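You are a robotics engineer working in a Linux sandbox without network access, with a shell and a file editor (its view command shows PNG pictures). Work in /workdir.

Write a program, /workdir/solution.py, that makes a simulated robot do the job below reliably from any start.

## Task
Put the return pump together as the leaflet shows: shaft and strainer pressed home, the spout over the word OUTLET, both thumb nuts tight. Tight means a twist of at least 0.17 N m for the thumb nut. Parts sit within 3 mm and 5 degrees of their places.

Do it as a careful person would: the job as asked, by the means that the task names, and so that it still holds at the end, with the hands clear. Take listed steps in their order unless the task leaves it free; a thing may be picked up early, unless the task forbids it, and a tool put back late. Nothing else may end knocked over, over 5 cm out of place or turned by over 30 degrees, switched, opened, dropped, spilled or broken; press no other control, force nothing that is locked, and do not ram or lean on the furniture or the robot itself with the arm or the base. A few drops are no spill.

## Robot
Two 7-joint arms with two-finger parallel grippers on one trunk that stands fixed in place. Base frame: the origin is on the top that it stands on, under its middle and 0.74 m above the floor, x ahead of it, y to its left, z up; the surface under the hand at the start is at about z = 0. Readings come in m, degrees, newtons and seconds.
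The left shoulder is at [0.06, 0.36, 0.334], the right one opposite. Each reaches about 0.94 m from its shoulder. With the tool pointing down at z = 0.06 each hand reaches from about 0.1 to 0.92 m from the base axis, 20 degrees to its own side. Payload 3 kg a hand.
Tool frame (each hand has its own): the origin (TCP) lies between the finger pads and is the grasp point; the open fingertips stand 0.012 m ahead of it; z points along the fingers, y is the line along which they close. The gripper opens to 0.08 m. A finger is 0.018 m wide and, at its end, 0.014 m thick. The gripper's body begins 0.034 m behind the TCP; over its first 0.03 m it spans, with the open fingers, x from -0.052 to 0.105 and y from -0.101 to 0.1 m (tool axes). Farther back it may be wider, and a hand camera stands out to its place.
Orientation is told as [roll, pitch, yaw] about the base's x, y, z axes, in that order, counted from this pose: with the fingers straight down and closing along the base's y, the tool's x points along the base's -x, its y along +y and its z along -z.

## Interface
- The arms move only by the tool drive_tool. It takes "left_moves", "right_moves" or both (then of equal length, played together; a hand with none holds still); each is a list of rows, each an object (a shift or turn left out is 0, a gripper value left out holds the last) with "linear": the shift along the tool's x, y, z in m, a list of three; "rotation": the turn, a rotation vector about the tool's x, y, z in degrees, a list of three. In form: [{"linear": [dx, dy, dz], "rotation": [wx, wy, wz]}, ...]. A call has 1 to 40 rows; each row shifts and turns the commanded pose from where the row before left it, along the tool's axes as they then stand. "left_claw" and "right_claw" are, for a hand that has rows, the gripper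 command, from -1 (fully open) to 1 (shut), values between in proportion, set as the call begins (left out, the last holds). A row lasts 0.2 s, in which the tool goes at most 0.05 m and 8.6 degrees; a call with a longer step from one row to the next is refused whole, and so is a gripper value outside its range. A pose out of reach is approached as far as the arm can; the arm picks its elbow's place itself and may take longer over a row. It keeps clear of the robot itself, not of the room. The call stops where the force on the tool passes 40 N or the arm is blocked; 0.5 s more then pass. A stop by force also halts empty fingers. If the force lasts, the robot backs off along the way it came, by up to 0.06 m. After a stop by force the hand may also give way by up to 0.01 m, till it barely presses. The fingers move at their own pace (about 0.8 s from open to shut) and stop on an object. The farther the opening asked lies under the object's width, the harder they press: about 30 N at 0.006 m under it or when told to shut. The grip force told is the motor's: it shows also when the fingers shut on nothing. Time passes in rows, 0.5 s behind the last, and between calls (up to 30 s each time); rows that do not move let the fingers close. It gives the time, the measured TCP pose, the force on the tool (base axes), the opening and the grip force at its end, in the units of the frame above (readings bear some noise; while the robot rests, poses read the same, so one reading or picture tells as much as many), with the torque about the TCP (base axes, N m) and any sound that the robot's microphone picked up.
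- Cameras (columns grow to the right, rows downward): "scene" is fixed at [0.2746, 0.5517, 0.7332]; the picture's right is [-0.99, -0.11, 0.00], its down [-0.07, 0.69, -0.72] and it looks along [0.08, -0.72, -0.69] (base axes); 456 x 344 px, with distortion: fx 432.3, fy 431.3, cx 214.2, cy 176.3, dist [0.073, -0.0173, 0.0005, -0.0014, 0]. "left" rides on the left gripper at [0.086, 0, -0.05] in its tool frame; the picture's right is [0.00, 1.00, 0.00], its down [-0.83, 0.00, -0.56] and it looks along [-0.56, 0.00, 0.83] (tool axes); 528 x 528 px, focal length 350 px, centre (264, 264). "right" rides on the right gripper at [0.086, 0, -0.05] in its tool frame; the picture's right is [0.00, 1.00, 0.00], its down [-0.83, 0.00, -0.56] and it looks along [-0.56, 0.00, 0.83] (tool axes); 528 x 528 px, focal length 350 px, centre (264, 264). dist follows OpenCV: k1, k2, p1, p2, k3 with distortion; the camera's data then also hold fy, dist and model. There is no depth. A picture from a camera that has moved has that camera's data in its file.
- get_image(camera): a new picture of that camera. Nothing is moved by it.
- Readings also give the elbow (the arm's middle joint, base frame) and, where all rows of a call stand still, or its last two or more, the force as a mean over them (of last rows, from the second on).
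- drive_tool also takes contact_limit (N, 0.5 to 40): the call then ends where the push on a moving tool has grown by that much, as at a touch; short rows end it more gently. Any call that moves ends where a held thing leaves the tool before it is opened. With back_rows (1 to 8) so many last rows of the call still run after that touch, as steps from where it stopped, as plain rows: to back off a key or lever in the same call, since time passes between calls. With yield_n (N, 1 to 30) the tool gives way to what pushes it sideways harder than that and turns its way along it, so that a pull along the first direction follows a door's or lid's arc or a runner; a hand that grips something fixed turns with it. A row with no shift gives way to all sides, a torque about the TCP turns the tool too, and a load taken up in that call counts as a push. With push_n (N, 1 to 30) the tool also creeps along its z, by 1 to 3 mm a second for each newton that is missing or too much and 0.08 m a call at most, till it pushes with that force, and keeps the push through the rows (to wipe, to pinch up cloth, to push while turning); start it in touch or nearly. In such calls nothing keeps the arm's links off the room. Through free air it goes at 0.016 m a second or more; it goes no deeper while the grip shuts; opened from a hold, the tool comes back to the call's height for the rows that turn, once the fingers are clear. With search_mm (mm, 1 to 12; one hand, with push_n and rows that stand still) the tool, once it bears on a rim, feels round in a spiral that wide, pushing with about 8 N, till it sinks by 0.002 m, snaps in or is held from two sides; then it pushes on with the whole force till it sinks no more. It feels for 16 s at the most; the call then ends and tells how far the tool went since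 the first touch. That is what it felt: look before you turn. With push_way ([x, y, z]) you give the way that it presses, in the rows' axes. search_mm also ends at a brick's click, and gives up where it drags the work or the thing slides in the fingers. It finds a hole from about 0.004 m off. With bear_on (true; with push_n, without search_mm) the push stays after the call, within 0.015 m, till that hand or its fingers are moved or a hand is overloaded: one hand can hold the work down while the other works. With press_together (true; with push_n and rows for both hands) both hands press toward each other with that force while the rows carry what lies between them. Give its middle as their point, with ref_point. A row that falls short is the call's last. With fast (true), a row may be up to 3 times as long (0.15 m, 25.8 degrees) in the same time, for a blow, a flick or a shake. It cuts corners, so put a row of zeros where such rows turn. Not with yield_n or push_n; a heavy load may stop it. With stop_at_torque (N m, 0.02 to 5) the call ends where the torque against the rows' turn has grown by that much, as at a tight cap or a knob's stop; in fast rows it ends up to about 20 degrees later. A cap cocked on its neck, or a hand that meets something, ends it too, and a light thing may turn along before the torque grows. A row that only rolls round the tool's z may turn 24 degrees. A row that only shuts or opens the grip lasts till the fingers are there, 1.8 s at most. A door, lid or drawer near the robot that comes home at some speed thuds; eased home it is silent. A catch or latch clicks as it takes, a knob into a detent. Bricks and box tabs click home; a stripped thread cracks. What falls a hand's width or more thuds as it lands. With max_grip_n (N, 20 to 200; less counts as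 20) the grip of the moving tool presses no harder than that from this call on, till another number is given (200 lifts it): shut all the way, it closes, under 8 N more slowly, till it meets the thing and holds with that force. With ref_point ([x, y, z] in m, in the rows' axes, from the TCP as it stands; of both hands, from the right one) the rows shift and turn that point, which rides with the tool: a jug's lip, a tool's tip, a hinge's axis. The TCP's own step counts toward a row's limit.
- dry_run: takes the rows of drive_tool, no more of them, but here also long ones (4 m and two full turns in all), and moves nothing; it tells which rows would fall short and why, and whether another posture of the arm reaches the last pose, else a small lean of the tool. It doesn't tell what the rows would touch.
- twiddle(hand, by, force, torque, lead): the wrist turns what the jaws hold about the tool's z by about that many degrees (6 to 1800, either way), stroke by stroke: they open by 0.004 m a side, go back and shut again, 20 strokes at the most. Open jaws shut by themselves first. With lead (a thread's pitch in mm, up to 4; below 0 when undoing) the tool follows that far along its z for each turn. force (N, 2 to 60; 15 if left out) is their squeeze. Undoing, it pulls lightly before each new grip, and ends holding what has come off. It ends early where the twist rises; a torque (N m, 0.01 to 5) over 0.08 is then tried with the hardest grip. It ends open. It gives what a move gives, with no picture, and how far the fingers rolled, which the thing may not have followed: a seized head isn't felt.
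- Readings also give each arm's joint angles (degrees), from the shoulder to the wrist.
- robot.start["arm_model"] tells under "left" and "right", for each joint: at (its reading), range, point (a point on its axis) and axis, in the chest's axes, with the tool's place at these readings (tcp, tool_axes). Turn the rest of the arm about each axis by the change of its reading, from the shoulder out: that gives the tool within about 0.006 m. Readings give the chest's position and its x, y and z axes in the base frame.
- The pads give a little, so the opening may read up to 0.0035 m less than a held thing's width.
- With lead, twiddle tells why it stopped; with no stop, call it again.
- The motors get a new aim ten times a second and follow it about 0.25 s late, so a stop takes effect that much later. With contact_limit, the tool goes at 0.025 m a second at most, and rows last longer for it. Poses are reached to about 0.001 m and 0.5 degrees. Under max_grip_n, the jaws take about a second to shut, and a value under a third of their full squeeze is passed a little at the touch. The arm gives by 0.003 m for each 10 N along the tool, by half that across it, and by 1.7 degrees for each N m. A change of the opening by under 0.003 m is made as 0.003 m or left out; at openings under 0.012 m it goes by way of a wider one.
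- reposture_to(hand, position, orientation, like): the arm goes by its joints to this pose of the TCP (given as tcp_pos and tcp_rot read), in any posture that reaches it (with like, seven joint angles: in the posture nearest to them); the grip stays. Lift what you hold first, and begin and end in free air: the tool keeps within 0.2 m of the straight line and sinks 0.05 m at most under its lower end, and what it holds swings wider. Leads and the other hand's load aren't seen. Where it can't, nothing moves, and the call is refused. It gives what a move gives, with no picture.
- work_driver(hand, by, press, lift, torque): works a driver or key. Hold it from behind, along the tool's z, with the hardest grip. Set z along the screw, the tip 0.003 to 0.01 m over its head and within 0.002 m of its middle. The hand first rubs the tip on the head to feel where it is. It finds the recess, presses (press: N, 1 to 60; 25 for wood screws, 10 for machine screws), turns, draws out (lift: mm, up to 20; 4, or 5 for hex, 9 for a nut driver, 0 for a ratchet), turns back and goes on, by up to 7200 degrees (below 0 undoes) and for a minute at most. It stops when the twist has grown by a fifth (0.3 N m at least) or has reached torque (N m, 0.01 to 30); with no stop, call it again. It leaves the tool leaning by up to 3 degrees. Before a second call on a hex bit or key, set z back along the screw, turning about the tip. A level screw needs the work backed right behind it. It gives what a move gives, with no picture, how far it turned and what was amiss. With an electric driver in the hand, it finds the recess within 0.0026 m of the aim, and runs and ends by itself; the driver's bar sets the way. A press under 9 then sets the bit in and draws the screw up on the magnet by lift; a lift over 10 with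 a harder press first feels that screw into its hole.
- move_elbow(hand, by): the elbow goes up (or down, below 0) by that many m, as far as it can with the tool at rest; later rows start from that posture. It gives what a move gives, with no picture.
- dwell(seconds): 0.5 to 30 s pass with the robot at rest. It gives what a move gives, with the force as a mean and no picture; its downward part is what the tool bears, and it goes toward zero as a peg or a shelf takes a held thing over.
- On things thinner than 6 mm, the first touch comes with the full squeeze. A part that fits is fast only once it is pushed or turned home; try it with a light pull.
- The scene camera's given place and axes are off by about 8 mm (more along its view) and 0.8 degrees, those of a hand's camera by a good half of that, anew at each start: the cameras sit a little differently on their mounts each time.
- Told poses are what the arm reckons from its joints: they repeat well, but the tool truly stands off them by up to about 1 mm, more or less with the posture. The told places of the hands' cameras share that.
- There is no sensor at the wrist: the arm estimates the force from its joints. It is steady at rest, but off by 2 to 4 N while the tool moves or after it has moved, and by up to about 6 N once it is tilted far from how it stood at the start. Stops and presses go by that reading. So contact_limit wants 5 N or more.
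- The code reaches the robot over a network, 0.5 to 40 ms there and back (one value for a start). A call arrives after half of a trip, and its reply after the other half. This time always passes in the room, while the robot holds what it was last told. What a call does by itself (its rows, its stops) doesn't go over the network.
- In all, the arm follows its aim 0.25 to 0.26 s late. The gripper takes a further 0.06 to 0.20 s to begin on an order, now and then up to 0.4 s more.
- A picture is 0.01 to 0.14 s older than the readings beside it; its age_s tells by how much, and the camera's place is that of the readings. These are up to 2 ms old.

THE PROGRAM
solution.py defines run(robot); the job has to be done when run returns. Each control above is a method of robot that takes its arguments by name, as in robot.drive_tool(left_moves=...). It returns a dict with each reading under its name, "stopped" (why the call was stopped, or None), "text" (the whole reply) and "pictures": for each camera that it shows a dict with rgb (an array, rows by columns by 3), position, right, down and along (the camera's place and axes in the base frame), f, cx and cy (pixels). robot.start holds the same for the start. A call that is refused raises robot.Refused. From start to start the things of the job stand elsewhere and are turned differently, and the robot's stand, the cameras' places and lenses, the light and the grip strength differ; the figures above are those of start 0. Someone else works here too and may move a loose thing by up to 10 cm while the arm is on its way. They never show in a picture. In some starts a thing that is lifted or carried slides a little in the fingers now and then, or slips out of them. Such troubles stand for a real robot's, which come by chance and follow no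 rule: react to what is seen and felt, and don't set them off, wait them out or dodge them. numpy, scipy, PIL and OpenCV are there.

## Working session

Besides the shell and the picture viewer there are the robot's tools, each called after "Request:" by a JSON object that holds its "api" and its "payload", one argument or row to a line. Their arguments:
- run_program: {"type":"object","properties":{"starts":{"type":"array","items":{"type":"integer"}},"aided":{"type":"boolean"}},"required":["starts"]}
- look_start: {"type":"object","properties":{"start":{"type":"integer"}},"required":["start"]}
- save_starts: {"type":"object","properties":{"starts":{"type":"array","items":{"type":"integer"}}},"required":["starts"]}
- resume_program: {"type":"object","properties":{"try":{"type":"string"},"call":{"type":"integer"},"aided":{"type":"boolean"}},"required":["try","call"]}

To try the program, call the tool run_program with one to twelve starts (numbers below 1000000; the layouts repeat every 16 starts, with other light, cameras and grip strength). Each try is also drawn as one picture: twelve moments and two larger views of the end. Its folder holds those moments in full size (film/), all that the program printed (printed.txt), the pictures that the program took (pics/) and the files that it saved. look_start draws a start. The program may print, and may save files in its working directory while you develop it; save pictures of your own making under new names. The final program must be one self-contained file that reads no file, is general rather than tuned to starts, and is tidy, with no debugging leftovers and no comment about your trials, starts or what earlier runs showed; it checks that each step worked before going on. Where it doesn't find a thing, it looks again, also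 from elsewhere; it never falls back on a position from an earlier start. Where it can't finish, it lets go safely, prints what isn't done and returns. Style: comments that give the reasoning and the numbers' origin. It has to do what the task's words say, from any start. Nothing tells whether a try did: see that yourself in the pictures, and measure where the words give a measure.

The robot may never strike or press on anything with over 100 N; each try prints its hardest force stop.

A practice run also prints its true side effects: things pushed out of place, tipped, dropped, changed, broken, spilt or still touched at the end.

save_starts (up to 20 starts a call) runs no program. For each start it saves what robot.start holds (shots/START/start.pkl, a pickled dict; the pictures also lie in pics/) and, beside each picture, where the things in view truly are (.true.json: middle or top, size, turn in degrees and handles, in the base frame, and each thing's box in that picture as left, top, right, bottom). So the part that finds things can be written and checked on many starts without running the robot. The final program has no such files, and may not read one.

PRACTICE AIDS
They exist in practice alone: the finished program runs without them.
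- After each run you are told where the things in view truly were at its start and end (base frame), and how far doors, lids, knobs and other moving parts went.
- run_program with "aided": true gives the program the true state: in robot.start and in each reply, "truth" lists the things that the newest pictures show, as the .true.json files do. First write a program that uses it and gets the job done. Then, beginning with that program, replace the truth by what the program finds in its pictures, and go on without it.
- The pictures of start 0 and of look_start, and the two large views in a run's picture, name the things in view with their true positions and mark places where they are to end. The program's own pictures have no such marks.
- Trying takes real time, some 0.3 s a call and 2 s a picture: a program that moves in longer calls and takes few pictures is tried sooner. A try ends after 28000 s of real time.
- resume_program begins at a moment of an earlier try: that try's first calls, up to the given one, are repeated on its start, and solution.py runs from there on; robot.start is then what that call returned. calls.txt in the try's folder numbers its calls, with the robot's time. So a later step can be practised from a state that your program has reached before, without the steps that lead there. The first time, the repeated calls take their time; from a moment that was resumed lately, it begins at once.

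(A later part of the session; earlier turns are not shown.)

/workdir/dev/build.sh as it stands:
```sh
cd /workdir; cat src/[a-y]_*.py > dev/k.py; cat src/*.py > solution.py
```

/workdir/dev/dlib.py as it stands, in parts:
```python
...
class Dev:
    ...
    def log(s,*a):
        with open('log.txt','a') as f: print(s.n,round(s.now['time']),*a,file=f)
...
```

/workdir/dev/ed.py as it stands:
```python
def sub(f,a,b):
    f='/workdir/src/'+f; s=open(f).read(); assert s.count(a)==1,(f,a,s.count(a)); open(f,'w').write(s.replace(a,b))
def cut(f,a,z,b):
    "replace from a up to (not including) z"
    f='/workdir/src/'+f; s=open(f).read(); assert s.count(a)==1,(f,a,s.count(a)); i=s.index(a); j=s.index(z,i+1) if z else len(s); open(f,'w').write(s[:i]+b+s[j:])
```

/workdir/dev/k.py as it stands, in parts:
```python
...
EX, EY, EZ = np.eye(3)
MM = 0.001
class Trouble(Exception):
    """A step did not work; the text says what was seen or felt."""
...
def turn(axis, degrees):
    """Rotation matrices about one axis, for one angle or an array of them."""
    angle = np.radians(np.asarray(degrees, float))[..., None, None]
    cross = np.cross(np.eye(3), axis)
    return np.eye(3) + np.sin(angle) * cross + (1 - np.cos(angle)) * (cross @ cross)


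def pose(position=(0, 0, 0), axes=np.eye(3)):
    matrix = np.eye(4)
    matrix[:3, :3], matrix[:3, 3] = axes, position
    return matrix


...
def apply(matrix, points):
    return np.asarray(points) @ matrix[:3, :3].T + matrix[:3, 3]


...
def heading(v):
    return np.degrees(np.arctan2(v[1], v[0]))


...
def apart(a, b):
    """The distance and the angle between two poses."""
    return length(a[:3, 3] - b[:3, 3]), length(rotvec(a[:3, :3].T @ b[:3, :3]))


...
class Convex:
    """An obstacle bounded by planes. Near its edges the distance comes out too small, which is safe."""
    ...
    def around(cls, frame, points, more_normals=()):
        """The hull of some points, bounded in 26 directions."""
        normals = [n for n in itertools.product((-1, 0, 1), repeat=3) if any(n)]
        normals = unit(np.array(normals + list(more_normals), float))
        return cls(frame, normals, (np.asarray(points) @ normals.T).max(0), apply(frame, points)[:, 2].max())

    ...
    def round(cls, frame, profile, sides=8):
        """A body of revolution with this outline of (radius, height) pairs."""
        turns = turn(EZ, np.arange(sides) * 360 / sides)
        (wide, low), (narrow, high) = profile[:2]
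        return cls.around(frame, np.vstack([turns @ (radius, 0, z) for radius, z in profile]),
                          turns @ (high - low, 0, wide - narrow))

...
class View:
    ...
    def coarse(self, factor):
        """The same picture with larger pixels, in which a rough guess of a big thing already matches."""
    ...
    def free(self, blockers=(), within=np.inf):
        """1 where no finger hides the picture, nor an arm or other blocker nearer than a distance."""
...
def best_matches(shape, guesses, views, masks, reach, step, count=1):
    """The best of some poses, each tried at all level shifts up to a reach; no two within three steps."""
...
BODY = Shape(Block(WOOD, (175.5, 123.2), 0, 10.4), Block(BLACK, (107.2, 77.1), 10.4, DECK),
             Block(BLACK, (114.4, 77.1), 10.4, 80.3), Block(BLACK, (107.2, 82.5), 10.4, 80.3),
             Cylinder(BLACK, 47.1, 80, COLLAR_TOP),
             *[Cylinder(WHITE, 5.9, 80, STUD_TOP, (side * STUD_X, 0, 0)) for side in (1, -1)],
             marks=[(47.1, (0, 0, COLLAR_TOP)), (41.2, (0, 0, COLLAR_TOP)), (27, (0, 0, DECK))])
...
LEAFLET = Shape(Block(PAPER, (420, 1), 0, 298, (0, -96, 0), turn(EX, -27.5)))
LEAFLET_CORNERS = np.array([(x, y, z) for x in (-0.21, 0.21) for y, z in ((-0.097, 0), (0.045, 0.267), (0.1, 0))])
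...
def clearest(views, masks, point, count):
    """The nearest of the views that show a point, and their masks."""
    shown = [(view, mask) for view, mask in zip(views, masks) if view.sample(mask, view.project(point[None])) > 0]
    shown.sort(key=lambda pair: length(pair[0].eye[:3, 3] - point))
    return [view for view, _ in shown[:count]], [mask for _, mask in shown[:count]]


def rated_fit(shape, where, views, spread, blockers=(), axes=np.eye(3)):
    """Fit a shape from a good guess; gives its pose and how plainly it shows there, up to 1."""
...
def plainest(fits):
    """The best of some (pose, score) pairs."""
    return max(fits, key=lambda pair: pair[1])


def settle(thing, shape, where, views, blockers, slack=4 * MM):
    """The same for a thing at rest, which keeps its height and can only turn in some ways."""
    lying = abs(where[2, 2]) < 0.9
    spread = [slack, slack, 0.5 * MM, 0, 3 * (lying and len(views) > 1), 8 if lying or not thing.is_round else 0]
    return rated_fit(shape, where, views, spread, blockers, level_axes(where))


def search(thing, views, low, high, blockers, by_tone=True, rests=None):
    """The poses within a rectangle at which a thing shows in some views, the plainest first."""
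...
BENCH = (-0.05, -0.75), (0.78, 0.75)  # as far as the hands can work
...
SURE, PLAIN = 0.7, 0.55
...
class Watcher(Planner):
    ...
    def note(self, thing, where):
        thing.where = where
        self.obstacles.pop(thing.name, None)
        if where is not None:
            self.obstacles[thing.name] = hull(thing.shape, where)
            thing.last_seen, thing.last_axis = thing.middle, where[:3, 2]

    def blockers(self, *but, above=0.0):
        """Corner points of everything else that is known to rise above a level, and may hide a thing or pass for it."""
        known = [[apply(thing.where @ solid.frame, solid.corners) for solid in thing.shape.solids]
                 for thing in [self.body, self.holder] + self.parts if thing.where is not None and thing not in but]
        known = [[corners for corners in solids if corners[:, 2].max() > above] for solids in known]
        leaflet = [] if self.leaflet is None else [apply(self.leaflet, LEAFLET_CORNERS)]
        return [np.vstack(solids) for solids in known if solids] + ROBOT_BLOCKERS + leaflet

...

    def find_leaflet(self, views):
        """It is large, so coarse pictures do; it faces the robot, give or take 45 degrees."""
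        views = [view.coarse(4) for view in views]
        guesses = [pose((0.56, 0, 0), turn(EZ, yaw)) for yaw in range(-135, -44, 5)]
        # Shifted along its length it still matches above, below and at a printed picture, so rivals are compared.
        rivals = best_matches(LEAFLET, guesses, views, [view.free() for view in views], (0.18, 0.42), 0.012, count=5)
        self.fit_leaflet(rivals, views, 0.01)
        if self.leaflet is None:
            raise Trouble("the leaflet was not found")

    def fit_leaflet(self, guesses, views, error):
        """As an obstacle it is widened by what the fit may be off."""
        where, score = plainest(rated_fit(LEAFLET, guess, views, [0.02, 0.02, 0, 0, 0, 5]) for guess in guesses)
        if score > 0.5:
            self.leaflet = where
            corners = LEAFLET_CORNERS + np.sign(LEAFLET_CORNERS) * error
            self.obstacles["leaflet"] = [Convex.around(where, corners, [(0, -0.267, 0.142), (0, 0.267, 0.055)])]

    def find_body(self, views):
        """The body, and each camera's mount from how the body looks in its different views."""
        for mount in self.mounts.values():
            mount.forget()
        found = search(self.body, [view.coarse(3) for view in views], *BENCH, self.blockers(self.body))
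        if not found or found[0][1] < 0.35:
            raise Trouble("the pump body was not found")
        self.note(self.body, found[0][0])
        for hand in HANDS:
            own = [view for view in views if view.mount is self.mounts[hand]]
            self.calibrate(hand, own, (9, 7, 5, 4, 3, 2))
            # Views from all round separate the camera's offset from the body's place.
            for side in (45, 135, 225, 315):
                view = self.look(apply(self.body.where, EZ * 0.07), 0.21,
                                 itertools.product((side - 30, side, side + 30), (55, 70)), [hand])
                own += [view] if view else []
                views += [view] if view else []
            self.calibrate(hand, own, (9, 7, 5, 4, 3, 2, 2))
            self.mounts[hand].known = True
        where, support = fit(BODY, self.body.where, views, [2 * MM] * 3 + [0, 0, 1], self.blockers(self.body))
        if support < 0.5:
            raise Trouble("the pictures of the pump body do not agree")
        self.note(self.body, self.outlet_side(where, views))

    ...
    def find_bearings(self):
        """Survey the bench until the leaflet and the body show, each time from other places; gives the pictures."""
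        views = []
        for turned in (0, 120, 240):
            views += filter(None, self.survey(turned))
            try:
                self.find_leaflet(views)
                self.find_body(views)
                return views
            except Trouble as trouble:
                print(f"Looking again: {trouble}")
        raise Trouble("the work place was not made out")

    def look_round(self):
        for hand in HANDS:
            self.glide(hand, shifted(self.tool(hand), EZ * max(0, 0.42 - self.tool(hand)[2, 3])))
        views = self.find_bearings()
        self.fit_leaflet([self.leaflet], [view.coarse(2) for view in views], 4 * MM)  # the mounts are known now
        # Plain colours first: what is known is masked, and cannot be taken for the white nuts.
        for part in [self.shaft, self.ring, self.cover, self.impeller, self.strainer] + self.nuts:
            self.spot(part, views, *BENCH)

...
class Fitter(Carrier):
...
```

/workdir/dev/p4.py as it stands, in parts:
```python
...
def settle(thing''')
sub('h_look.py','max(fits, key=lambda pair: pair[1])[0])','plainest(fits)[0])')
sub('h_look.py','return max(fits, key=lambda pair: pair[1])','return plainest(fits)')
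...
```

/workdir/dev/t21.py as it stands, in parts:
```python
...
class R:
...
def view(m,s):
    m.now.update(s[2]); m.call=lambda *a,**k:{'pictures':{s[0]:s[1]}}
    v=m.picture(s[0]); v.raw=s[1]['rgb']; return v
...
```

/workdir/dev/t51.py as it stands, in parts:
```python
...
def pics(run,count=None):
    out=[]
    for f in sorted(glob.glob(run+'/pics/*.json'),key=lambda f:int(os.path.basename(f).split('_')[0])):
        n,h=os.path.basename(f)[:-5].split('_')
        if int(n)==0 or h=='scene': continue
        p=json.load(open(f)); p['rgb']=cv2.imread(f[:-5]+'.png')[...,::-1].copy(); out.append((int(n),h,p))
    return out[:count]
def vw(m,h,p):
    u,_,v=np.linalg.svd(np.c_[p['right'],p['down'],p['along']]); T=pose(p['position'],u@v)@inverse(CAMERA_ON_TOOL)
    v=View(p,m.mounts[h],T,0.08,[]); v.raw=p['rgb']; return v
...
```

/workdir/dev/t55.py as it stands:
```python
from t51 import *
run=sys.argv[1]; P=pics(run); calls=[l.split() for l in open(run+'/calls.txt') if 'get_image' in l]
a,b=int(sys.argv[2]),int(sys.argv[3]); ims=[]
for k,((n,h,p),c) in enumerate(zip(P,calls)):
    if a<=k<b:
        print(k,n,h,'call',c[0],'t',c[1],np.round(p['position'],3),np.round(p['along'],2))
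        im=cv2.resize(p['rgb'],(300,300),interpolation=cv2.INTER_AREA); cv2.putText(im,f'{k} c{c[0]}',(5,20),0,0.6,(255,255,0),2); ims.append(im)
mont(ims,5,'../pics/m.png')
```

View /workdir/pics/m2.png

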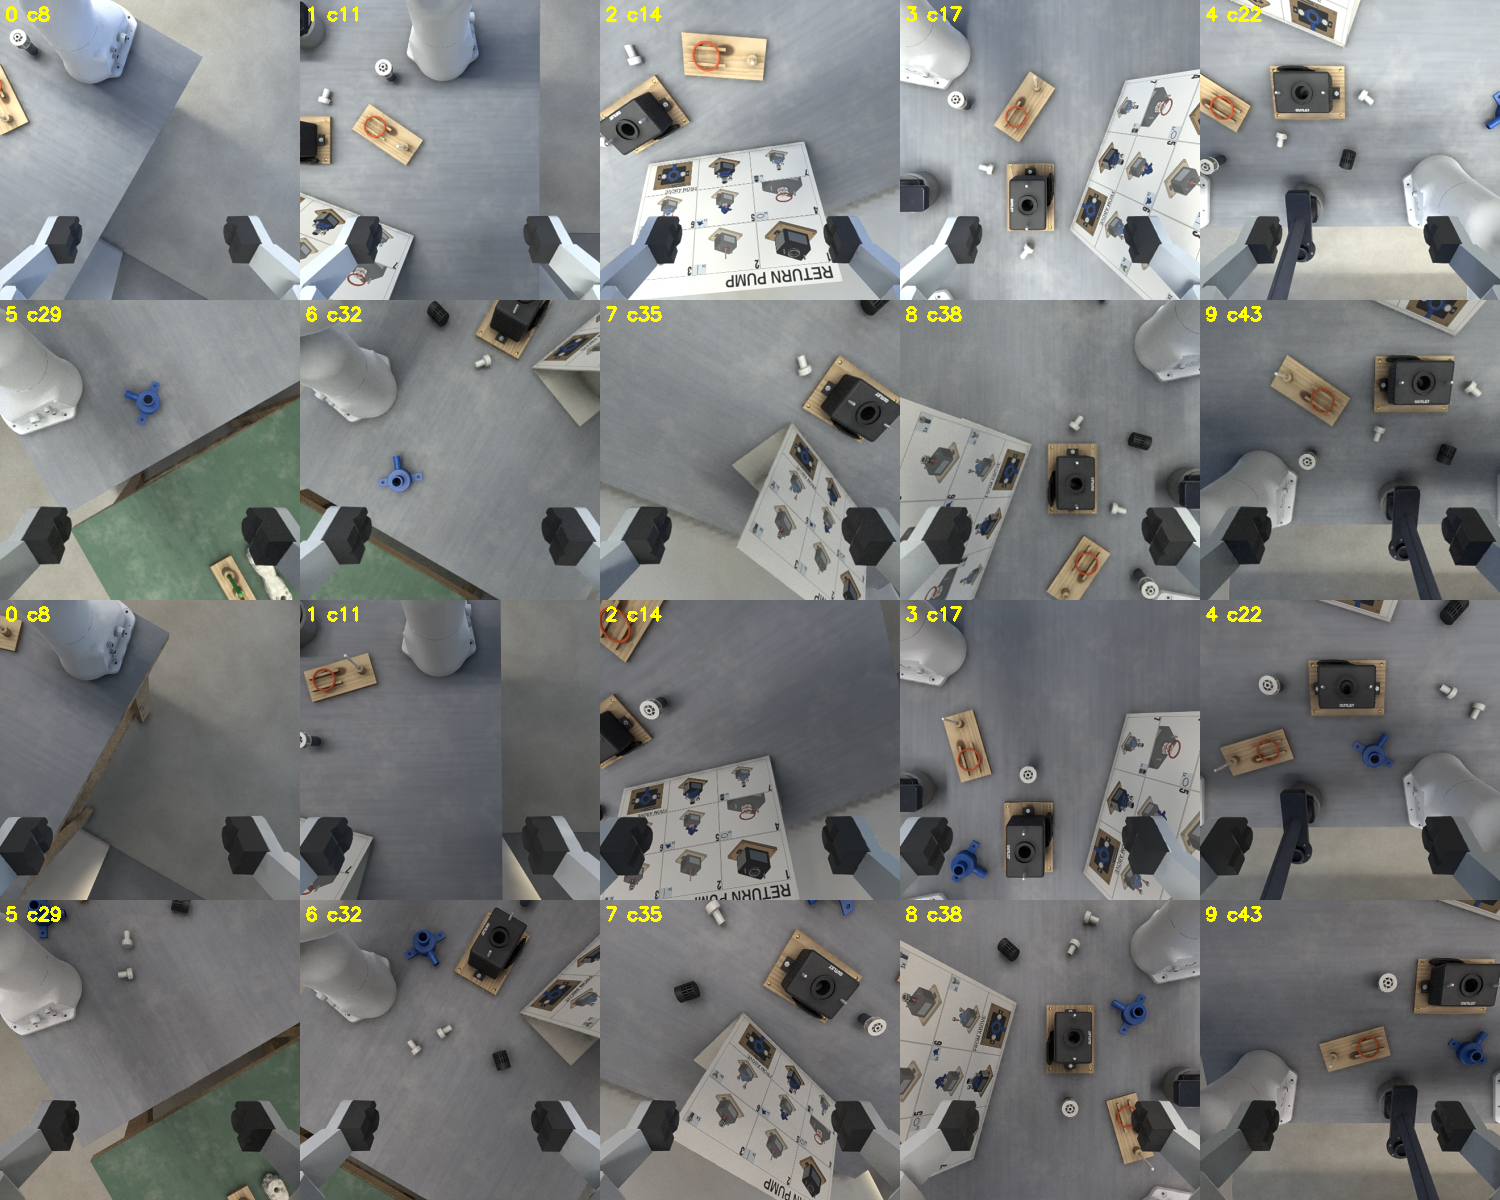

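```bash
cd /workdir/dev; cat > t79.py <<'E'
# first survey: scores of leaflet and body
from t51 import *
def first(run):
    m=Fitter(R()); P=pics(run,10); V=[vw(m,h,p) for n,h,p in P]; return m,V
if __name__=='__main__':
  for run in sys.argv[1:]:
    m,V=first(run); views=[v.coarse(4) for v in V]
    guesses = [pose((0.56, 0, 0), turn(EZ, yaw)) for yaw in range(-135, -44, 5)]
    rivals = best_matches(LEAFLET, guesses, views, [view.free() for view in views], (0.18, 0.42), 0.012, count=5)
    F=[rated_fit(LEAFLET, g, views, [0.02, 0.02, 0, 0, 0, 5]) for g in rivals]
    w,s=plainest(F); m.leaflet=w
    found = search(m.body, [view.coarse(3) for view in V], *BENCH, m.blockers(m.body))
    print(run[-12:],'leaf',w[:2,3].round(3),round(heading(w[:3,0])),[round(float(f[1]),2) for f in F],'body',[(f[0][:2,3].round(3).tolist(),round(heading(f[0][:3,0])),round(float(f[1]),2)) for f in found[:3]],flush=True)
E
(python3 t79.py ../runs/078_start30[0-5] > a0.txt &  python3 t79.py ../runs/078_start30[6-9] ../runs/078_start31* > a1.txt; wait); cat a0.txt a1.txt; grep -l "Looking again" ../runs/*/printed.txt
```

```text
078_start300 leaf [0.553 0.05 ] -112 [0.49, 0.3, 0.34, 0.34, 0.36] body [([0.283, -0.022], -89, 0.58), ([0.187, -0.646], 0, 0.22), ([0.451, 0.76], 157, 0.18)]
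078_start301 leaf [0.593 0.27 ] -98 [0.8, 0.65, 0.49, 0.33, 0.31] body [([0.281, 0.183], -90, 0.5), ([0.557, -0.422], -8, 0.27), ([0.167, 0.416], -76, 0.17)]
078_start302 leaf [ 0.612 -0.144] -92 [0.88, 0.51, 0.49, 0.41, 0.36] body [([0.289, -0.019], 90, 0.75), ([0.452, 0.757], 159, 0.17), ([0.242, -0.342], -125, 0.12)]
078_start303 leaf [0.655 0.098] -100 [0.76, 0.56, 0.49, 0.34, 0.8] body [([0.294, 0.075], 91, 0.57), ([0.41, 0.774], 90, 0.19), ([0.146, 0.212], -48, 0.16)]
078_start304 leaf [ 0.574 -0.04 ] -106 [0.72, 0.51, 0.46, 0.42, 0.4] body [([0.288, -0.12], 87, 0.28), ([0.532, 0.533], 4, 0.26), ([0.117, 0.013], -149, 0.2)]
078_start305 leaf [ 0.582 -0.154] -91 [0.72, 0.43, 0.42, 0.33, 0.36] body [([0.292, -0.024], 90, 0.59), ([0.265, -0.645], -174, 0.2), ([0.478, 0.082], 121, 0.15)]
078_start306 leaf [0.62 0.07] -95 [0.82, 0.49, 0.45, 0.41, 0.38] body [([0.291, 0.182], -90, 0.77), ([0.719, -0.251], -16, 0.22), ([0.083, 0.017], 132, 0.16)]
078_start307 leaf [0.514 0.305] -85 [0.81, 0.55, 0.42, 0.44, 0.81] body [([0.292, 0.174], -90, 0.77), ([0.149, 0.351], -111, 0.13), ([0.077, 0.009], 168, 0.12)]
078_start308 leaf [ 0.657 -0.043] -83 [0.9, 0.42, 0.47, 0.4, 0.42] body [([0.292, -0.123], -90, 0.7), ([0.524, 0.512], -156, 0.17), ([0.092, 0.026], -60, 0.15)]
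078_start309 leaf [ 0.625 -0.053] -93 [0.87, 0.51, 0.47, 0.47, 0.46] body [([0.29, 0.03], 91, 0.76), ([0.451, -0.627], 153, 0.18), ([0.451, 0.758], 19, 0.17)]
078_start310 leaf [0.553 0.274] -93 [0.8, 0.63, 0.55, 0.36, 0.8] body [([0.24, 0.227], 90, 0.73), ([0.298, -0.697], 26, 0.2), ([0.549, 0.524], 8, 0.19)]
078_start311 leaf [0.518 0.006] -72 [0.75, 0.43, 0.45, 0.38, 0.41] body [([0.288, 0.078], 90, 0.77), ([0.411, 0.773], 89, 0.18), ([0.196, -0.605], -8, 0.13)]
../runs/078_start300/printed.txt
../runs/078_start304/printed.txt
```

```bash
cd /workdir/dev; ls -d ../runs/0[67]*_start* | wc -l; cat > t80.py <<'E'
from t79 import *
for run in sys.argv[1:]:
    try: m,V=first(run)
    except Exception as e: continue
    if len(V)<10: continue
    views=[v.coarse(4) for v in V]
    guesses = [pose((0.56, 0, 0), turn(EZ, yaw)) for yaw in range(-135, -44, 5)]
    rivals = best_matches(LEAFLET, guesses, views, [view.free() for view in views], (0.18, 0.42), 0.012, count=5)
    F=[rated_fit(LEAFLET, g, views, [0.02, 0.02, 0, 0, 0, 5]) for g in rivals]
    w,s=plainest(F); m.leaflet=w
    riv=max([f[1] for f in F if apart(f[0],w)[0]>0.01]+[0])
    small=[view.coarse(3) for view in V]; B=m.blockers(m.body)
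    found = search(m.body, small, *BENCH, B)
    out=[]
    for where,sc in found[:4]:
        near,_=clearest(small,[v.free(B) for v in small],apply(where,BODY.middle),4)
        each=[settle(m.body,BODY,where,[v],B,0.012) for v in near]
        out.append(f"{where[0,3]:.2f},{where[1,3]:.2f} {sc:.2f} {[round(float(e[1]),2) for e in each]}")
    print(run[-12:],f'leaf {s:.2f}/{riv:.2f}',' | '.join(out[:3]),flush=True)
E
L=$(ls -d ../runs/07[4-8]*_start*); (python3 t80.py $(echo "$L" | sed -n '1~2p') > a0.txt &  python3 t80.py $(echo "$L" | sed -n '2~2p') > a1.txt; wait); sort a0.txt a1.txt | cut -c1-170
```

```text
97
074_start134 leaf 0.79/0.61 0.24,0.23 0.53 [0.77, 0.76, 0.75, 0.8] | 0.29,-0.69 0.17 [0.15, 0.14] | 0.10,-0.01 0.17 [0.16, 0.13, 0.21, 0.16]
074_start135 leaf 0.53/0.35 0.29,0.07 0.57 [0.79, 0.82, 0.72, 0.85] | 0.10,0.02 0.15 [0.15, 0.13, 0.2, 0.0] | 0.36,-0.56 0.15 [0.14, 0.13]
074_start136 leaf 0.76/0.43 0.28,-0.02 0.62 [0.84, 0.74, 0.78, 0.81] | 0.13,0.19 0.28 [0.36, 0.38, 0.21, 0.36] | 0.20,-0.65 0.21 [0.2]
074_start137 leaf 0.92/0.49 0.29,-0.22 0.70 [0.83, 0.81, 0.67, 0.8] | 0.71,0.06 0.25 [0.25] | 0.13,0.03 0.22 [0.2, 0.24, 0.19, 0.14]
074_start138 leaf 0.76/0.44 0.29,-0.02 0.64 [0.85, 0.76, 0.76, 0.86] | 0.45,0.77 0.14 [0.13] | 0.07,0.00 0.13 [0.13]
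074_start139 leaf 0.89/0.50 0.29,-0.12 0.77 [0.83, 0.8, 0.73, 0.83] | 0.50,0.52 0.26 [0.23] | 0.72,0.24 0.17 [0.24, 0.0]
074_start140 leaf 0.68/0.42 0.29,-0.02 0.72 [0.84, 0.77, 0.75, 0.83] | 0.17,0.19 0.16 [0.13, 0.19, 0.15, 0.08] | 0.16,-0.10 0.14 [0.07, 0.15, 0.15, 0.09]
074_start141 leaf 0.78/0.65 0.30,0.18 0.54 [0.81, 0.85, 0.77, 0.77] | 0.13,0.46 0.25 [0.25, 0.21, 0.19] | 0.69,-0.26 0.18 [0.15, 0.18]
074_start142 leaf 0.75/0.48 0.29,-0.02 0.63 [0.84, 0.79, 0.81, 0.81] | 0.28,-0.64 0.18 [0.18, 0.0] | 0.48,0.76 0.13 [0.1]
074_start143 leaf 0.79/0.54 0.29,0.08 0.79 [0.74, 0.85, 0.74, 0.84] | 0.21,-0.61 0.16 [0.18] | 0.41,0.75 0.15 [0.14]
074_start144 leaf 0.76/0.53 0.29,-0.12 0.79 [0.85, 0.83, 0.75, 0.83] | 0.11,0.02 0.20 [0.23, 0.22, 0.12, 0.2] | 0.53,0.51 0.18 [0.17]
074_start145 leaf 0.72/0.42 0.28,-0.02 0.54 [0.84, 0.76, 0.79, 0.83] | 0.20,-0.66 0.20 [0.2] | 0.45,0.75 0.17 [0.18]
075_start200 leaf 0.77/0.50 0.29,-0.02 0.60 [0.85, 0.78, 0.77, 0.83] | 0.13,0.19 0.33 [0.37, 0.4, 0.2, 0.35] | 0.72,0.25 0.18 [0.17]
075_start201 leaf 0.91/0.49 0.29,-0.22 0.79 [0.84, 0.8, 0.75, 0.81] | 0.13,0.03 0.23 [0.22, 0.27, 0.18, 0.11] | 0.16,-0.15 0.15 [0.05, 0.18, 0.19, 0.17]
075_start202 leaf 0.91/0.54 0.29,-0.02 0.80 [0.85, 0.81, 0.78, 0.88] | 0.27,-0.26 0.20 [0.15, 0.25, 0.19, 0.29] | 0.18,0.16 0.13 [0.05, 0.11, 0.15, 0.13]
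075_start203 leaf 0.92/0.51 0.29,-0.12 0.76 [0.85, 0.78, 0.69, 0.79] | 0.71,0.04 0.29 [0.29] | 0.10,-0.23 0.15 [0.05, 0.22, 0.09, 0.12]
075_start204 leaf 0.72/0.47 0.29,-0.02 0.79 [0.85, 0.82, 0.76, 0.81] | 0.20,-0.67 0.24 [0.24] | 0.16,0.19 0.14 [0.13, 0.18, 0.12, 0.03]
075_start205 leaf 0.87/0.74 0.29,0.18 0.74 [0.82, 0.84, 0.79, 0.79] | 0.52,0.52 0.20 [0.18] | 0.13,0.45 0.18 [0.2, 0.14, 0.13]
075_start206 leaf 0.89/0.55 0.29,-0.02 0.79 [0.84, 0.77, 0.82, 0.8] | 0.19,-0.67 0.24 [0.23] | 0.46,0.74 0.17 [0.2]
075_start207 leaf 0.77/0.55 0.29,0.08 0.77 [0.82, 0.87, 0.75, 0.83] | 0.81,-0.24 0.24 [] | 0.14,0.47 0.11 [0.08, 0.16]
075_start208 leaf 0.80/0.52 0.29,-0.12 0.77 [0.85, 0.78, 0.72, 0.82] | 0.12,0.01 0.22 [0.24, 0.25, 0.26, 0.16] | 0.41,0.61 0.14 [0.29, 0.06]
075_start209 leaf 0.63/0.56 0.28,-0.02 0.61 [0.83, 0.78, 0.79, 0.82] | 0.48,-0.65 0.20 [0.18, 0.0] | 0.20,-0.66 0.18 [0.18]
075_start210 leaf 0.81/0.52 0.28,0.18 0.61 [0.72, 0.86, 0.75, 0.66] | 0.08,0.02 0.20 [0.25, 0.17, 0.17, 0.13] | 0.36,-0.74 0.18 [0.17, 0.0]
075_start211 leaf 0.72/0.49 0.28,0.18 0.80 [0.86, 0.82, 0.76, 0.76] | 0.08,-0.01 0.12 [0.15, 0.06] | 0.20,-0.26 0.10 [0.09, 0.0, 0.07, 0.08]
076_start212 leaf 0.80/0.50 0.29,-0.12 0.64 [0.85, 0.81, 0.74, 0.85] | 0.09,0.02 0.16 [0.11, 0.2, 0.06, 0.08] | 0.41,0.62 0.13 [0.14, 0.13]
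076_start213 leaf 0.85/0.47 0.29,0.03 0.71 [0.82, 0.86, 0.78, 0.77] | 0.16,0.44 0.22 [0.12, 0.29, 0.04] | 0.20,-0.65 0.15 [0.13]
077_start201 leaf 0.91/0.48 0.29,-0.22 0.77 [0.85, 0.79, 0.78, 0.81] | 0.13,0.02 0.22 [0.22, 0.23, 0.22, 0.13] | 0.34,-0.51 0.16 [0.17, 0.09]
077_start203 leaf 0.92/0.51 0.29,-0.12 0.79 [0.85, 0.81, 0.7, 0.83] | 0.71,0.04 0.28 [0.29] | 0.09,-0.04 0.15 [0.14, 0.16, 0.12, 0.03]
077_start204 leaf 0.71/0.48 0.29,-0.02 0.82 [0.86, 0.81, 0.79, 0.82] | 0.26,-0.65 0.19 [0.19] | 0.46,0.76 0.15 [0.13]
077_start205 leaf 0.87/0.75 0.29,0.18 0.74 [0.81, 0.85, 0.77, 0.76] | 0.13,0.46 0.20 [0.22, 0.14, 0.13] | 0.50,0.53 0.19 [0.19]
077_start209 leaf 0.64/0.55 0.28,-0.02 0.62 [0.84, 0.76, 0.76, 0.79] | 0.20,-0.68 0.23 [0.23] | 0.48,-0.65 0.21 [0.18, 0.0]
077_start211 leaf 0.72/0.51 0.28,0.18 0.81 [0.88, 0.8, 0.77, 0.75] | 0.59,0.05 0.09 [0.04, 0.17, 0.04] | 0.08,0.00 0.09 [0.04, 0.13, 0.1, 0.1]
077_start212 leaf 0.81/0.50 0.29,-0.12 0.63 [0.87, 0.79, 0.74, 0.82] | 0.42,0.62 0.15 [0.16, 0.12] | 0.08,-0.02 0.15 [0.2, 0.08, 0.19, 0.11]
077_start214 leaf 0.84/0.64 0.24,0.23 0.77 [0.8, 0.78, 0.73, 0.78] | 0.51,0.53 0.18 [0.22, 0.09] | 0.10,-0.02 0.16 [0.11, 0.15, 0.2, 0.19]
077_start215 leaf 0.74/0.42 0.29,0.07 0.77 [0.77, 0.84, 0.75, 0.86] | 0.41,0.77 0.19 [0.19] | 0.10,0.02 0.15 [0.15, 0.12, 0.19, 0.12]
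077_start216 leaf 0.72/0.45 0.29,-0.02 0.58 [0.75, 0.85, 0.76, 0.83] | 0.12,0.20 0.35 [0.26, 0.36, 0.38, 0.33] | 0.45,0.74 0.17 [0.16]
077_start217 leaf 0.72/0.39 0.29,-0.23 0.50 [0.85, 0.8, 0.69, 0.82] | 0.71,0.07 0.21 [0.25] | 0.48,0.47 0.18 [0.11, 0.17]
077_start218 leaf 0.77/0.44 0.29,-0.02 0.65 [0.84, 0.79, 0.78, 0.87] | 0.20,-0.67 0.23 [0.23] | 0.46,0.76 0.22 [0.21]
078_start300 leaf 0.49/0.36 0.28,-0.02 0.58 [0.85, 0.7, 0.79, 0.74] | 0.19,-0.65 0.22 [0.22] | 0.45,0.76 0.18 [0.15]
078_start301 leaf 0.80/0.65 0.28,0.18 0.50 [0.72, 0.88, 0.71, 0.42] | 0.56,-0.42 0.27 [0.22, 0.27] | 0.17,0.42 0.17 [0.23, 0.17, 0.14, 0.08]
078_start302 leaf 0.88/0.51 0.29,-0.02 0.75 [0.85, 0.78, 0.79, 0.82] | 0.45,0.76 0.17 [0.17] | 0.24,-0.34 0.12 [0.1, 0.19, 0.08, 0.1]
078_start303 leaf 0.80/0.56 0.29,0.08 0.57 [0.83, 0.84, 0.75, 0.86] | 0.41,0.77 0.19 [0.19] | 0.15,0.21 0.16 [0.08, 0.17, 0.25, 0.01]
078_start304 leaf 0.72/0.51 0.29,-0.12 0.28 [0.83, 0.78, 0.75, 0.84] | 0.53,0.53 0.26 [0.25] | 0.12,0.01 0.20 [0.25, 0.0, 0.23, 0.13]
078_start305 leaf 0.72/0.43 0.29,-0.02 0.59 [0.79, 0.77, 0.78, 0.84] | 0.27,-0.64 0.20 [0.2, 0.04] | 0.48,0.08 0.15 [0.13, 0.21, 0.17]
078_start306 leaf 0.82/0.49 0.29,0.18 0.77 [0.86, 0.86, 0.81, 0.79] | 0.72,-0.25 0.22 [0.22] | 0.08,0.02 0.16 [0.19, 0.16, 0.11, 0.2]
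078_start307 leaf 0.81/0.55 0.29,0.17 0.77 [0.86, 0.84, 0.8, 0.79] | 0.15,0.35 0.13 [0.07, 0.14, 0.11, 0.0] | 0.08,0.01 0.12 [0.12, 0.13]
078_start308 leaf 0.90/0.47 0.29,-0.12 0.70 [0.87, 0.79, 0.72, 0.81] | 0.52,0.51 0.17 [0.16] | 0.09,0.03 0.15 [0.13, 0.23, 0.07, 0.14]
078_start309 leaf 0.87/0.51 0.29,0.03 0.76 [0.82, 0.77, 0.83, 0.77] | 0.45,-0.63 0.18 [0.17, 0.16] | 0.45,0.76 0.17 [0.18]
078_start310 leaf 0.80/0.63 0.24,0.23 0.73 [0.77, 0.79, 0.76, 0.76] | 0.30,-0.70 0.20 [0.2, 0.2] | 0.55,0.52 0.19 [0.17]
078_start311 leaf 0.75/0.45 0.29,0.08 0.77 [0.8, 0.84, 0.7, 0.87] | 0.41,0.77 0.18 [0.19] | 0.20,-0.61 0.13 [0.11, 0.15]
```

```bash
cd /workdir/dev; python3 - <<'E'
from ed import *
cut('h_look.py','    def find_leaflet(self, views):','    def find_body(self, views):','''    def find_leaflet(self, views, coarseness, error):
        """It faces the robot, give or take 45 degrees. As an obstacle it is widened by what the fit may be off."""
        small, views = ([view.coarse(factor) for view in views] for factor in (4, coarseness))
        guesses = [pose((0.56, 0, 0), turn(EZ, yaw)) for yaw in range(-135, -44, 5)]
        # Shifted along its length it still matches above, below and at a printed picture, so rivals are compared.
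        rivals = best_matches(LEAFLET, guesses, small, [view.free() for view in small], (0.18, 0.42), 0.012, count=5)
        rivals += [] if self.leaflet is None else [self.leaflet]
        where, score = plainest(rated_fit(LEAFLET, rival, views, [0.02, 0.02, 0, 0, 0, 5]) for rival in rivals)
        if score > 0.4:  # in a glaring picture it stands out little from the bench
            self.leaflet = where
            corners = LEAFLET_CORNERS + np.sign(LEAFLET_CORNERS) * error
            self.obstacles["leaflet"] = [Convex.around(where, corners, [(0, -0.267, 0.142), (0, 0.267, 0.055)])]
        if self.leaflet is None:
            raise Trouble("the leaflet was not found")

''')
sub('h_look.py','''        found = search(self.body, [view.coarse(3) for view in views], *BENCH, self.blockers(self.body))
        if not found or found[0][1] < 0.35:
            raise Trouble("the pump body was not found")
        self.note(self.body, found[0][0])
''','''        small, blockers = [view.coarse(3) for view in views], self.blockers(self.body)
        masks = [view.free(blockers) for view in small]
        # Until the mounts are known the pictures disagree, so each is judged on its own.
        found = [settle(self.body, BODY, where, [view], blockers, 0.012)
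                 for where, _ in search(self.body, small, *BENCH, blockers)[:4]
                 for view in clearest(small, masks, apply(where, BODY.middle), 3)[0]]
        if not found or plainest(found)[1] < PLAIN:
            raise Trouble("the pump body was not found")
        self.note(self.body, plainest(found)[0])
''')
sub('h_look.py','''                self.find_leaflet(views)
''','''                self.find_leaflet(views, 4, 0.01)
''')
sub('h_look.py','''        self.fit_leaflet([self.leaflet], [view.coarse(2) for view in views], 4 * MM)  # the mounts are known now
''','''        self.find_leaflet(views, 2, 4 * MM)  # once more, now that the mounts are known
''')
E
grep -n "fit_leaflet\|find_leaflet" dlib.py ../src/*.py; sh build.sh; cd /workdir/dev; cat > t81.py <<'E'
# the whole first look, replayed from a run's pictures
from t51 import *
import k
for run in sys.argv[1:]:
    m=Fitter(R()); P=pics(run,28); m.glide=lambda *a,**kw:None
    if 'Looking again' in open(run+'/printed.txt').read(): P=P[:10]+P[20:]
    it=iter(P[:18])
    def look(*a,**kw):
        x=next(it,None); return x and vw(m,x[1],x[2])
    m.look=look; log=[]
    def pl(fits):
        fits=list(fits); b=max(fits,key=lambda f:f[1])
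        if len(fits) in (5,6) and all(f[0][2,3]<1e-4 and f[0][0,3]>0.4 for f in fits):
            r=max([f for f in fits if apart(f[0],b[0])[0]>0.008] or [(b[0],0)],key=lambda f:f[1])
            log.append(f'{b[0][0,3]:.3f},{b[0][1,3]:.3f},{heading(b[0][:3,0]):.1f} {b[1]:.2f}/{r[1]:.2f}@{1000*apart(r[0],b[0])[0]:.0f}')
        return b
    k.plainest=pl; t=time.time()
    try: m.look_round()
    except Trouble as e: log.append(str(e))
    print(int(run.split('start')[1])%16,run[-12:],*log,'| body',m.body.where[:2,3].round(4),round(heading(m.body.where[:3,0]),1),'missing',[p.name for p in [m.holder]+m.parts if p.where is None],f'{time.time()-t:.0f}s',flush=True)
E
L=$(ls -d ../runs/07[4568]*_start*); (timeout 570 python3 t81.py $(echo "$L" | sed -n '1~2p') > a0.txt &  timeout 570 python3 t81.py $(echo "$L" | sed -n '2~2p') > a1.txt; wait); sort -n a0.txt a1.txt | cut -c1-190
```

```text
../src/h_look.py:86:    def find_leaflet(self, views, coarseness, error):
../src/h_look.py:154:                self.find_leaflet(views, 4, 0.01)
../src/h_look.py:165:        self.find_leaflet(views, 2, 4 * MM)  # once more, now that the mounts are known
0 074_start144 0.578,-0.036,-105.1 0.76/0.53@96 0.580,-0.038,-105.7 0.82/0.53@27 | body [ 0.2901 -0.1194] -90.0 missing [] 72s
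1 074_start145 0.581,-0.155,-89.9 0.72/0.42@97 0.580,-0.157,-91.6 0.91/0.57@95 | body [ 0.2896 -0.0202] -90.1 missing [] 58s
6 074_start134 0.553,0.283,-91.8 0.79/0.61@96 0.556,0.282,-92.2 0.74/0.48@75 | body [0.241  0.2312] -90.0 missing [] 83s
7 074_start135 0.514,0.010,-71.5 0.53/0.35@221 0.518,0.006,-72.6 0.84/0.54@36 | body [0.2898 0.0805] -90.0 missing [] 66s
8 074_start136 0.555,-0.039,-71.0 0.76/0.43@88 0.554,-0.037,-70.1 0.89/0.58@93 | body [ 0.2895 -0.0199] -90.0 missing [] 62s
8 075_start200 0.551,-0.036,-69.8 0.77/0.50@236 0.555,-0.038,-69.9 0.82/0.55@93 | body [ 0.2902 -0.021 ] -89.9 missing [] 60s
9 074_start137 0.654,-0.173,-100.2 0.92/0.49@97 0.655,-0.170,-99.5 0.94/0.57@93 | body [ 0.2891 -0.2205] -90.0 missing ['impeller'] 75s
9 075_start201 0.655,-0.171,-100.2 0.91/0.49@93 0.657,-0.169,-99.4 0.93/0.56@92 | body [ 0.2903 -0.22  ] -90.0 missing ['impeller'] 74s
10 074_start138 0.567,0.061,-81.5 0.76/0.44@97 0.566,0.059,-81.0 0.84/0.57@91 | body [ 0.2903 -0.0194] -90.0 missing [] 65s
10 075_start202 0.565,0.057,-81.5 0.91/0.54@94 0.566,0.058,-81.4 0.85/0.57@91 | body [ 0.2903 -0.0194] -90.0 missing [] 51s
11 074_start139 0.643,-0.199,-94.3 0.89/0.50@93 0.643,-0.200,-94.1 0.79/0.45@95 | body [ 0.2889 -0.1206] -89.9 missing [] 77s
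11 075_start203 0.645,-0.201,-94.4 0.92/0.51@93 0.643,-0.201,-94.2 0.86/0.47@94 | body [ 0.2894 -0.1207] -90.0 missing [] 77s
12 074_start140 0.558,0.055,-110.8 0.77/0.49@97 | body [ 0.2905 -0.0197] -89.9 missing [] 66s
13 074_start141 0.595,0.263,-97.0 0.78/0.65@108 0.593,0.267,-97.4 0.87/0.67@109 | body [0.2894 0.1802] -90.1 missing [] 59s
14 074_start142 0.614,-0.136,-90.1 0.75/0.48@97 0.611,-0.142,-92.5 0.88/0.51@93 | body [ 0.2903 -0.0202] -90.0 missing [] 50s
15 074_start143 0.660,0.099,-101.3 0.79/0.54@92 0.653,0.100,-100.9 0.76/0.54@108 | body [0.2901 0.0796] -90.0 missing [] 56s
```

```bash
cd /workdir/dev; head -14 ../runs/077_start201/log.txt | cut -c1-200; python3 t55.py ../runs/075_start201 0 20 >/dev/null; cat ../runs/075_start201/printed.txt; cat ../shots/9/pics/*.true.json | python3 -c "
import sys,re
print(set(re.findall(r'\"name\": \"([a-z ]*)\", \"[a-z]*\": (\[[^]]*\])',re.sub(r'\s+',' ',sys.stdin.read()))))"
```

```text
91 129   refit shaft 0.64 est [144.2 168.9  50.5] no truth shot 17
91 129   spot shaft est [144.2 168.9  50.5] no truth
91 129   refit seal ring 0.91 est [166.3  78.8  20.4] no truth shot 17
91 129   spot seal ring est [166.3  78.8  20.4] no truth
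91 129   spot cover est [ 288.3 -633.    20.9] tilt 0.0 | true-est [-1.3 -1.   0.1] tilt 0 z [0.0, 0.042]
91 129   spot impeller est [ 118.1 -133.9   32.5] tilt 0.0 | true-est [-0.1 -0.1  0.5] tilt 0 z [0.0, 0.066]
91 129   spot strainer est [ 372.3 -494.3   17.8] tilt 90.2 | true-est [-0.3  0.3  0.2] tilt 90 z [0.0, 0.036]
91 129   spot first thumb nut est [ 240.5 -373.1   10.9] tilt 89.6 | true-est [-0.5  1.1  2.1] tilt 90 z [0.0, 0.025]
91 129   spot second thumb nut est [ 423.1 -125.3   11.9] tilt 88.9 | true-est [-0.1 -0.7  1.1] tilt 90 z [0.0, 0.025]
91 129 CHECKPOINT look cpu 40
91 129 PLAN shaft [144.2 168.9  50.5] (np.float64(2.1), 'right', 'tilt', 30, 'camera up', 'w', 6, '', '', array([ 290.3, -219.8,   29. ]))
96 166   refit shaft 0.95 est [145.  167.3  50.5] tilt 0.0 | true-est [-1.   0.7  0.5] tilt 0 z [0.01, 0.092] shot 18
96 166   refit seal ring 0.98 est [166.6  76.6  20.5] tilt 0.0 | true-est [-0.6  0.4  0.5] tilt 0 z [0.019, 0.023] shot 18
100 168   refit shaft 0.98 est [144.5 167.2  50.5] tilt 0.0 | true-est [-0.5  0.8  0.5] tilt 0 z [0.01, 0.092] shot 19
first thumb nut: the left hand did not arrive: stopped in row 6 (left hand): the held thing left the tool; the commanded pose is now the measured one
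first thumb nut: the left hand did not arrive: stopped in row 7 (left hand): the held thing left the tool; the commanded pose is now the measured one
The pump is assembled.
{('blue pump cover', '[0.287, -0.634, 0.021]'), ('orange seal ring', '[0.166, 0.077, 0.021]'), ('thumb nut', '[0.24, -0.372, 0.013]'), ('impeller', '[0.118, -0.134, 0.033]'), ('thumb nut', '[0.423, -0.126, 0.013]'), ('intake strainer', '[0.372, -0.494, 0.018]'), ('leaflet', '[0.653, -0.169, 0.133]'), ('ceramic shaft', '[0.144, 0.168, 0.051]')}
```

View /workdir/pics/m.png

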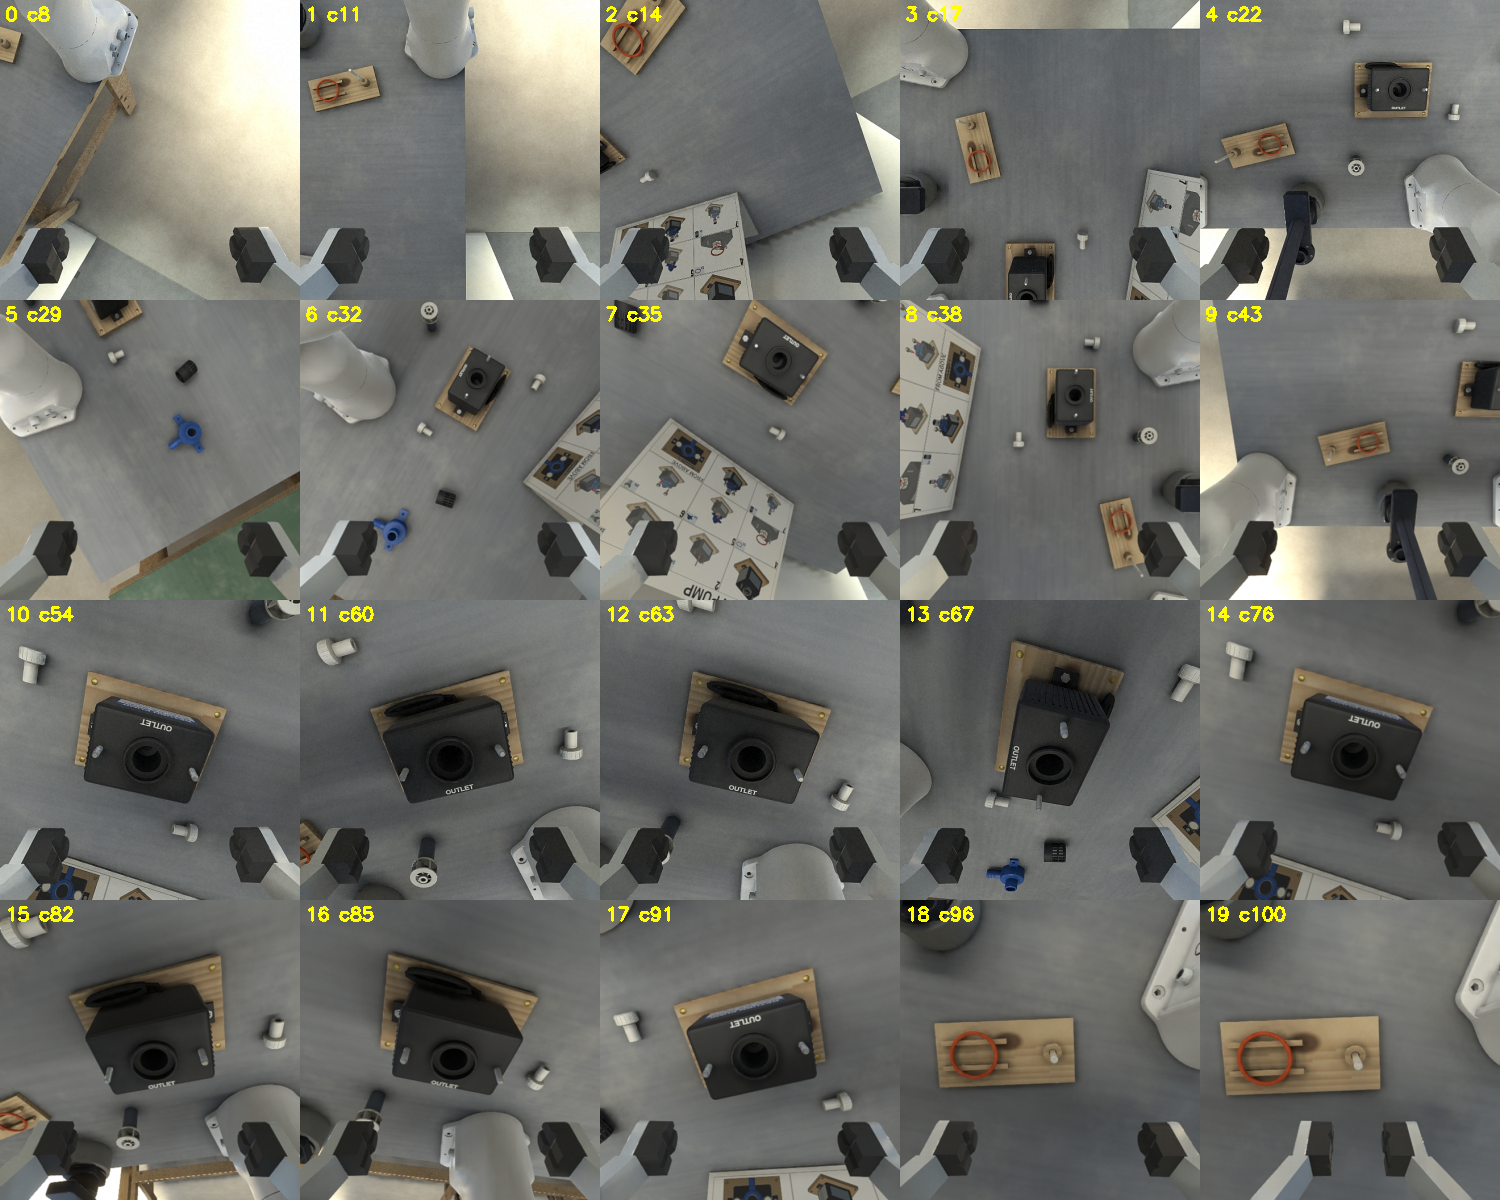

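```bash
cd /workdir; grep -h "cover" runs/*/printed.txt | cut -c1-110 | sed 's/row [0-9]*/row N/' | sort | uniq -c | sort -rn | head -20; echo; grep -H "refit cover\|spot cover" runs/*/log.txt | grep "true-est" | awk '{for(i=1;i<=NF;i++) if($i=="tilt") t=$(i+1); split($1,a,":"); if (t>8) print a[1],t}' | sort | uniq -c | head; cat dev/d.sh; cat dev/x8.py
```

```text
      9 cover: the cover was not found
      9 cover: test drop
      8 cover: the left hand did not arrive: stopped in row N (left hand): the held thing left the tool; the commanded
      5 ['impeller not fitted', 'seal ring not fitted', 'cover not fitted', 'first thumb nut not fitted', 'second thum
      4 cover: it does not go onto its seat
      4    TRUE blue pump cover [0.274, -0.12, 0.109] -90.0 0 [0.088, 0.13]
      3 cover: the right hand did not arrive: stopped in row N (right hand): the held thing left the tool; the command
      3 cover: the fingers did not get hold of it
      2 ['seal ring not fitted', 'cover not fitted', 'first thumb nut not fitted', 'second thumb nut not fitted', 'str
      2 Not done: seal ring not fitted, cover not fitted, first thumb nut not fitted, second thumb nut not fitted, str
      1 {'stopped': None, 'text': 'every row Nis in reach', 'every row is in reach': '', 'truth': [{'name': 'impeller',
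      1 {'stopped': None, 'text': "right hand would fall short: row N (row 12: the arm would meet the robot's body; s
      1 {'stopped': None, 'text': "right hand would fall short: row N (row 10: the arm would meet the robot's body; s
      1 cover: the right hand did not arrive: out of reach
      1 cover: the left hand did not arrive: stopped in row N (left hand): the held thing left the tool; the commande
      1 cover: the left arm did not arrive: stopped (left hand): the held thing left the tool; the commanded pose is n
      1 cover 10
      1 [('blue pump cover', [0.223, 0.229, 0.109], 0, [0.088, 0.13]), ('thumb nut', [0.368, 0.276, 0.013], 90, [0.0, 
      1 Stopped: the cover could not be fitted
      1 Not done: cover not fitted, first thumb nut not fitted, second thumb nut not fitted, strainer not fitted, firs

cd /workdir; cat src/[a-y]_*.py > dev/k.py; cat src/*.py dev/dlib.py dev/$1.py > solution.py; python -c "import solution"
class Drop(D):
    dropped=('shaft',); left=None; when=(6,20)
    def drive(s,hand,rows,opening=None,**o):
        if s.carried and s.carried.hand==hand and s.left is not None and not o and len(rows)>1:
            if s.left<len(rows)-1:
                k=max(1,s.left); s.left=None; s.dropped+=(s.cur,)
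                super().drive(hand,rows[:k])
                super().drive(hand,rows[k:k+4],min(OPEN,max(0.0125,s.gap(hand)+0.007)))
                s.fingers(hand,0); s.aim[hand]=None; s.log('DROPPED',s.cur,mmv(s.tool(hand)[:3,3]))
                raise Trouble('test drop')
            s.left-=len(rows)
        return super().drive(hand,rows,opening,**o)
    def take(s,part,plan):
        s.cur=part.name; rng=np.random.default_rng(int(s.now['time']*100))
        s.left=None if s.cur in s.dropped else int(rng.integers(*s.when))
        return super().take(part,plan)
    def take_aim(s,*a):
        s.left=None; return super().take_aim(*a)
def run(robot):
    m=Drop(robot)
    for work in (m.assemble,m.stand_back):
        try: work()
        except Exception as e: m.log(traceback.format_exc()); print('FAILED',repr(e))
    m.log('END',m.left_undone(),'cpu',round(time.process_time())); print(m.left_undone() or 'done'); m.dump()
```

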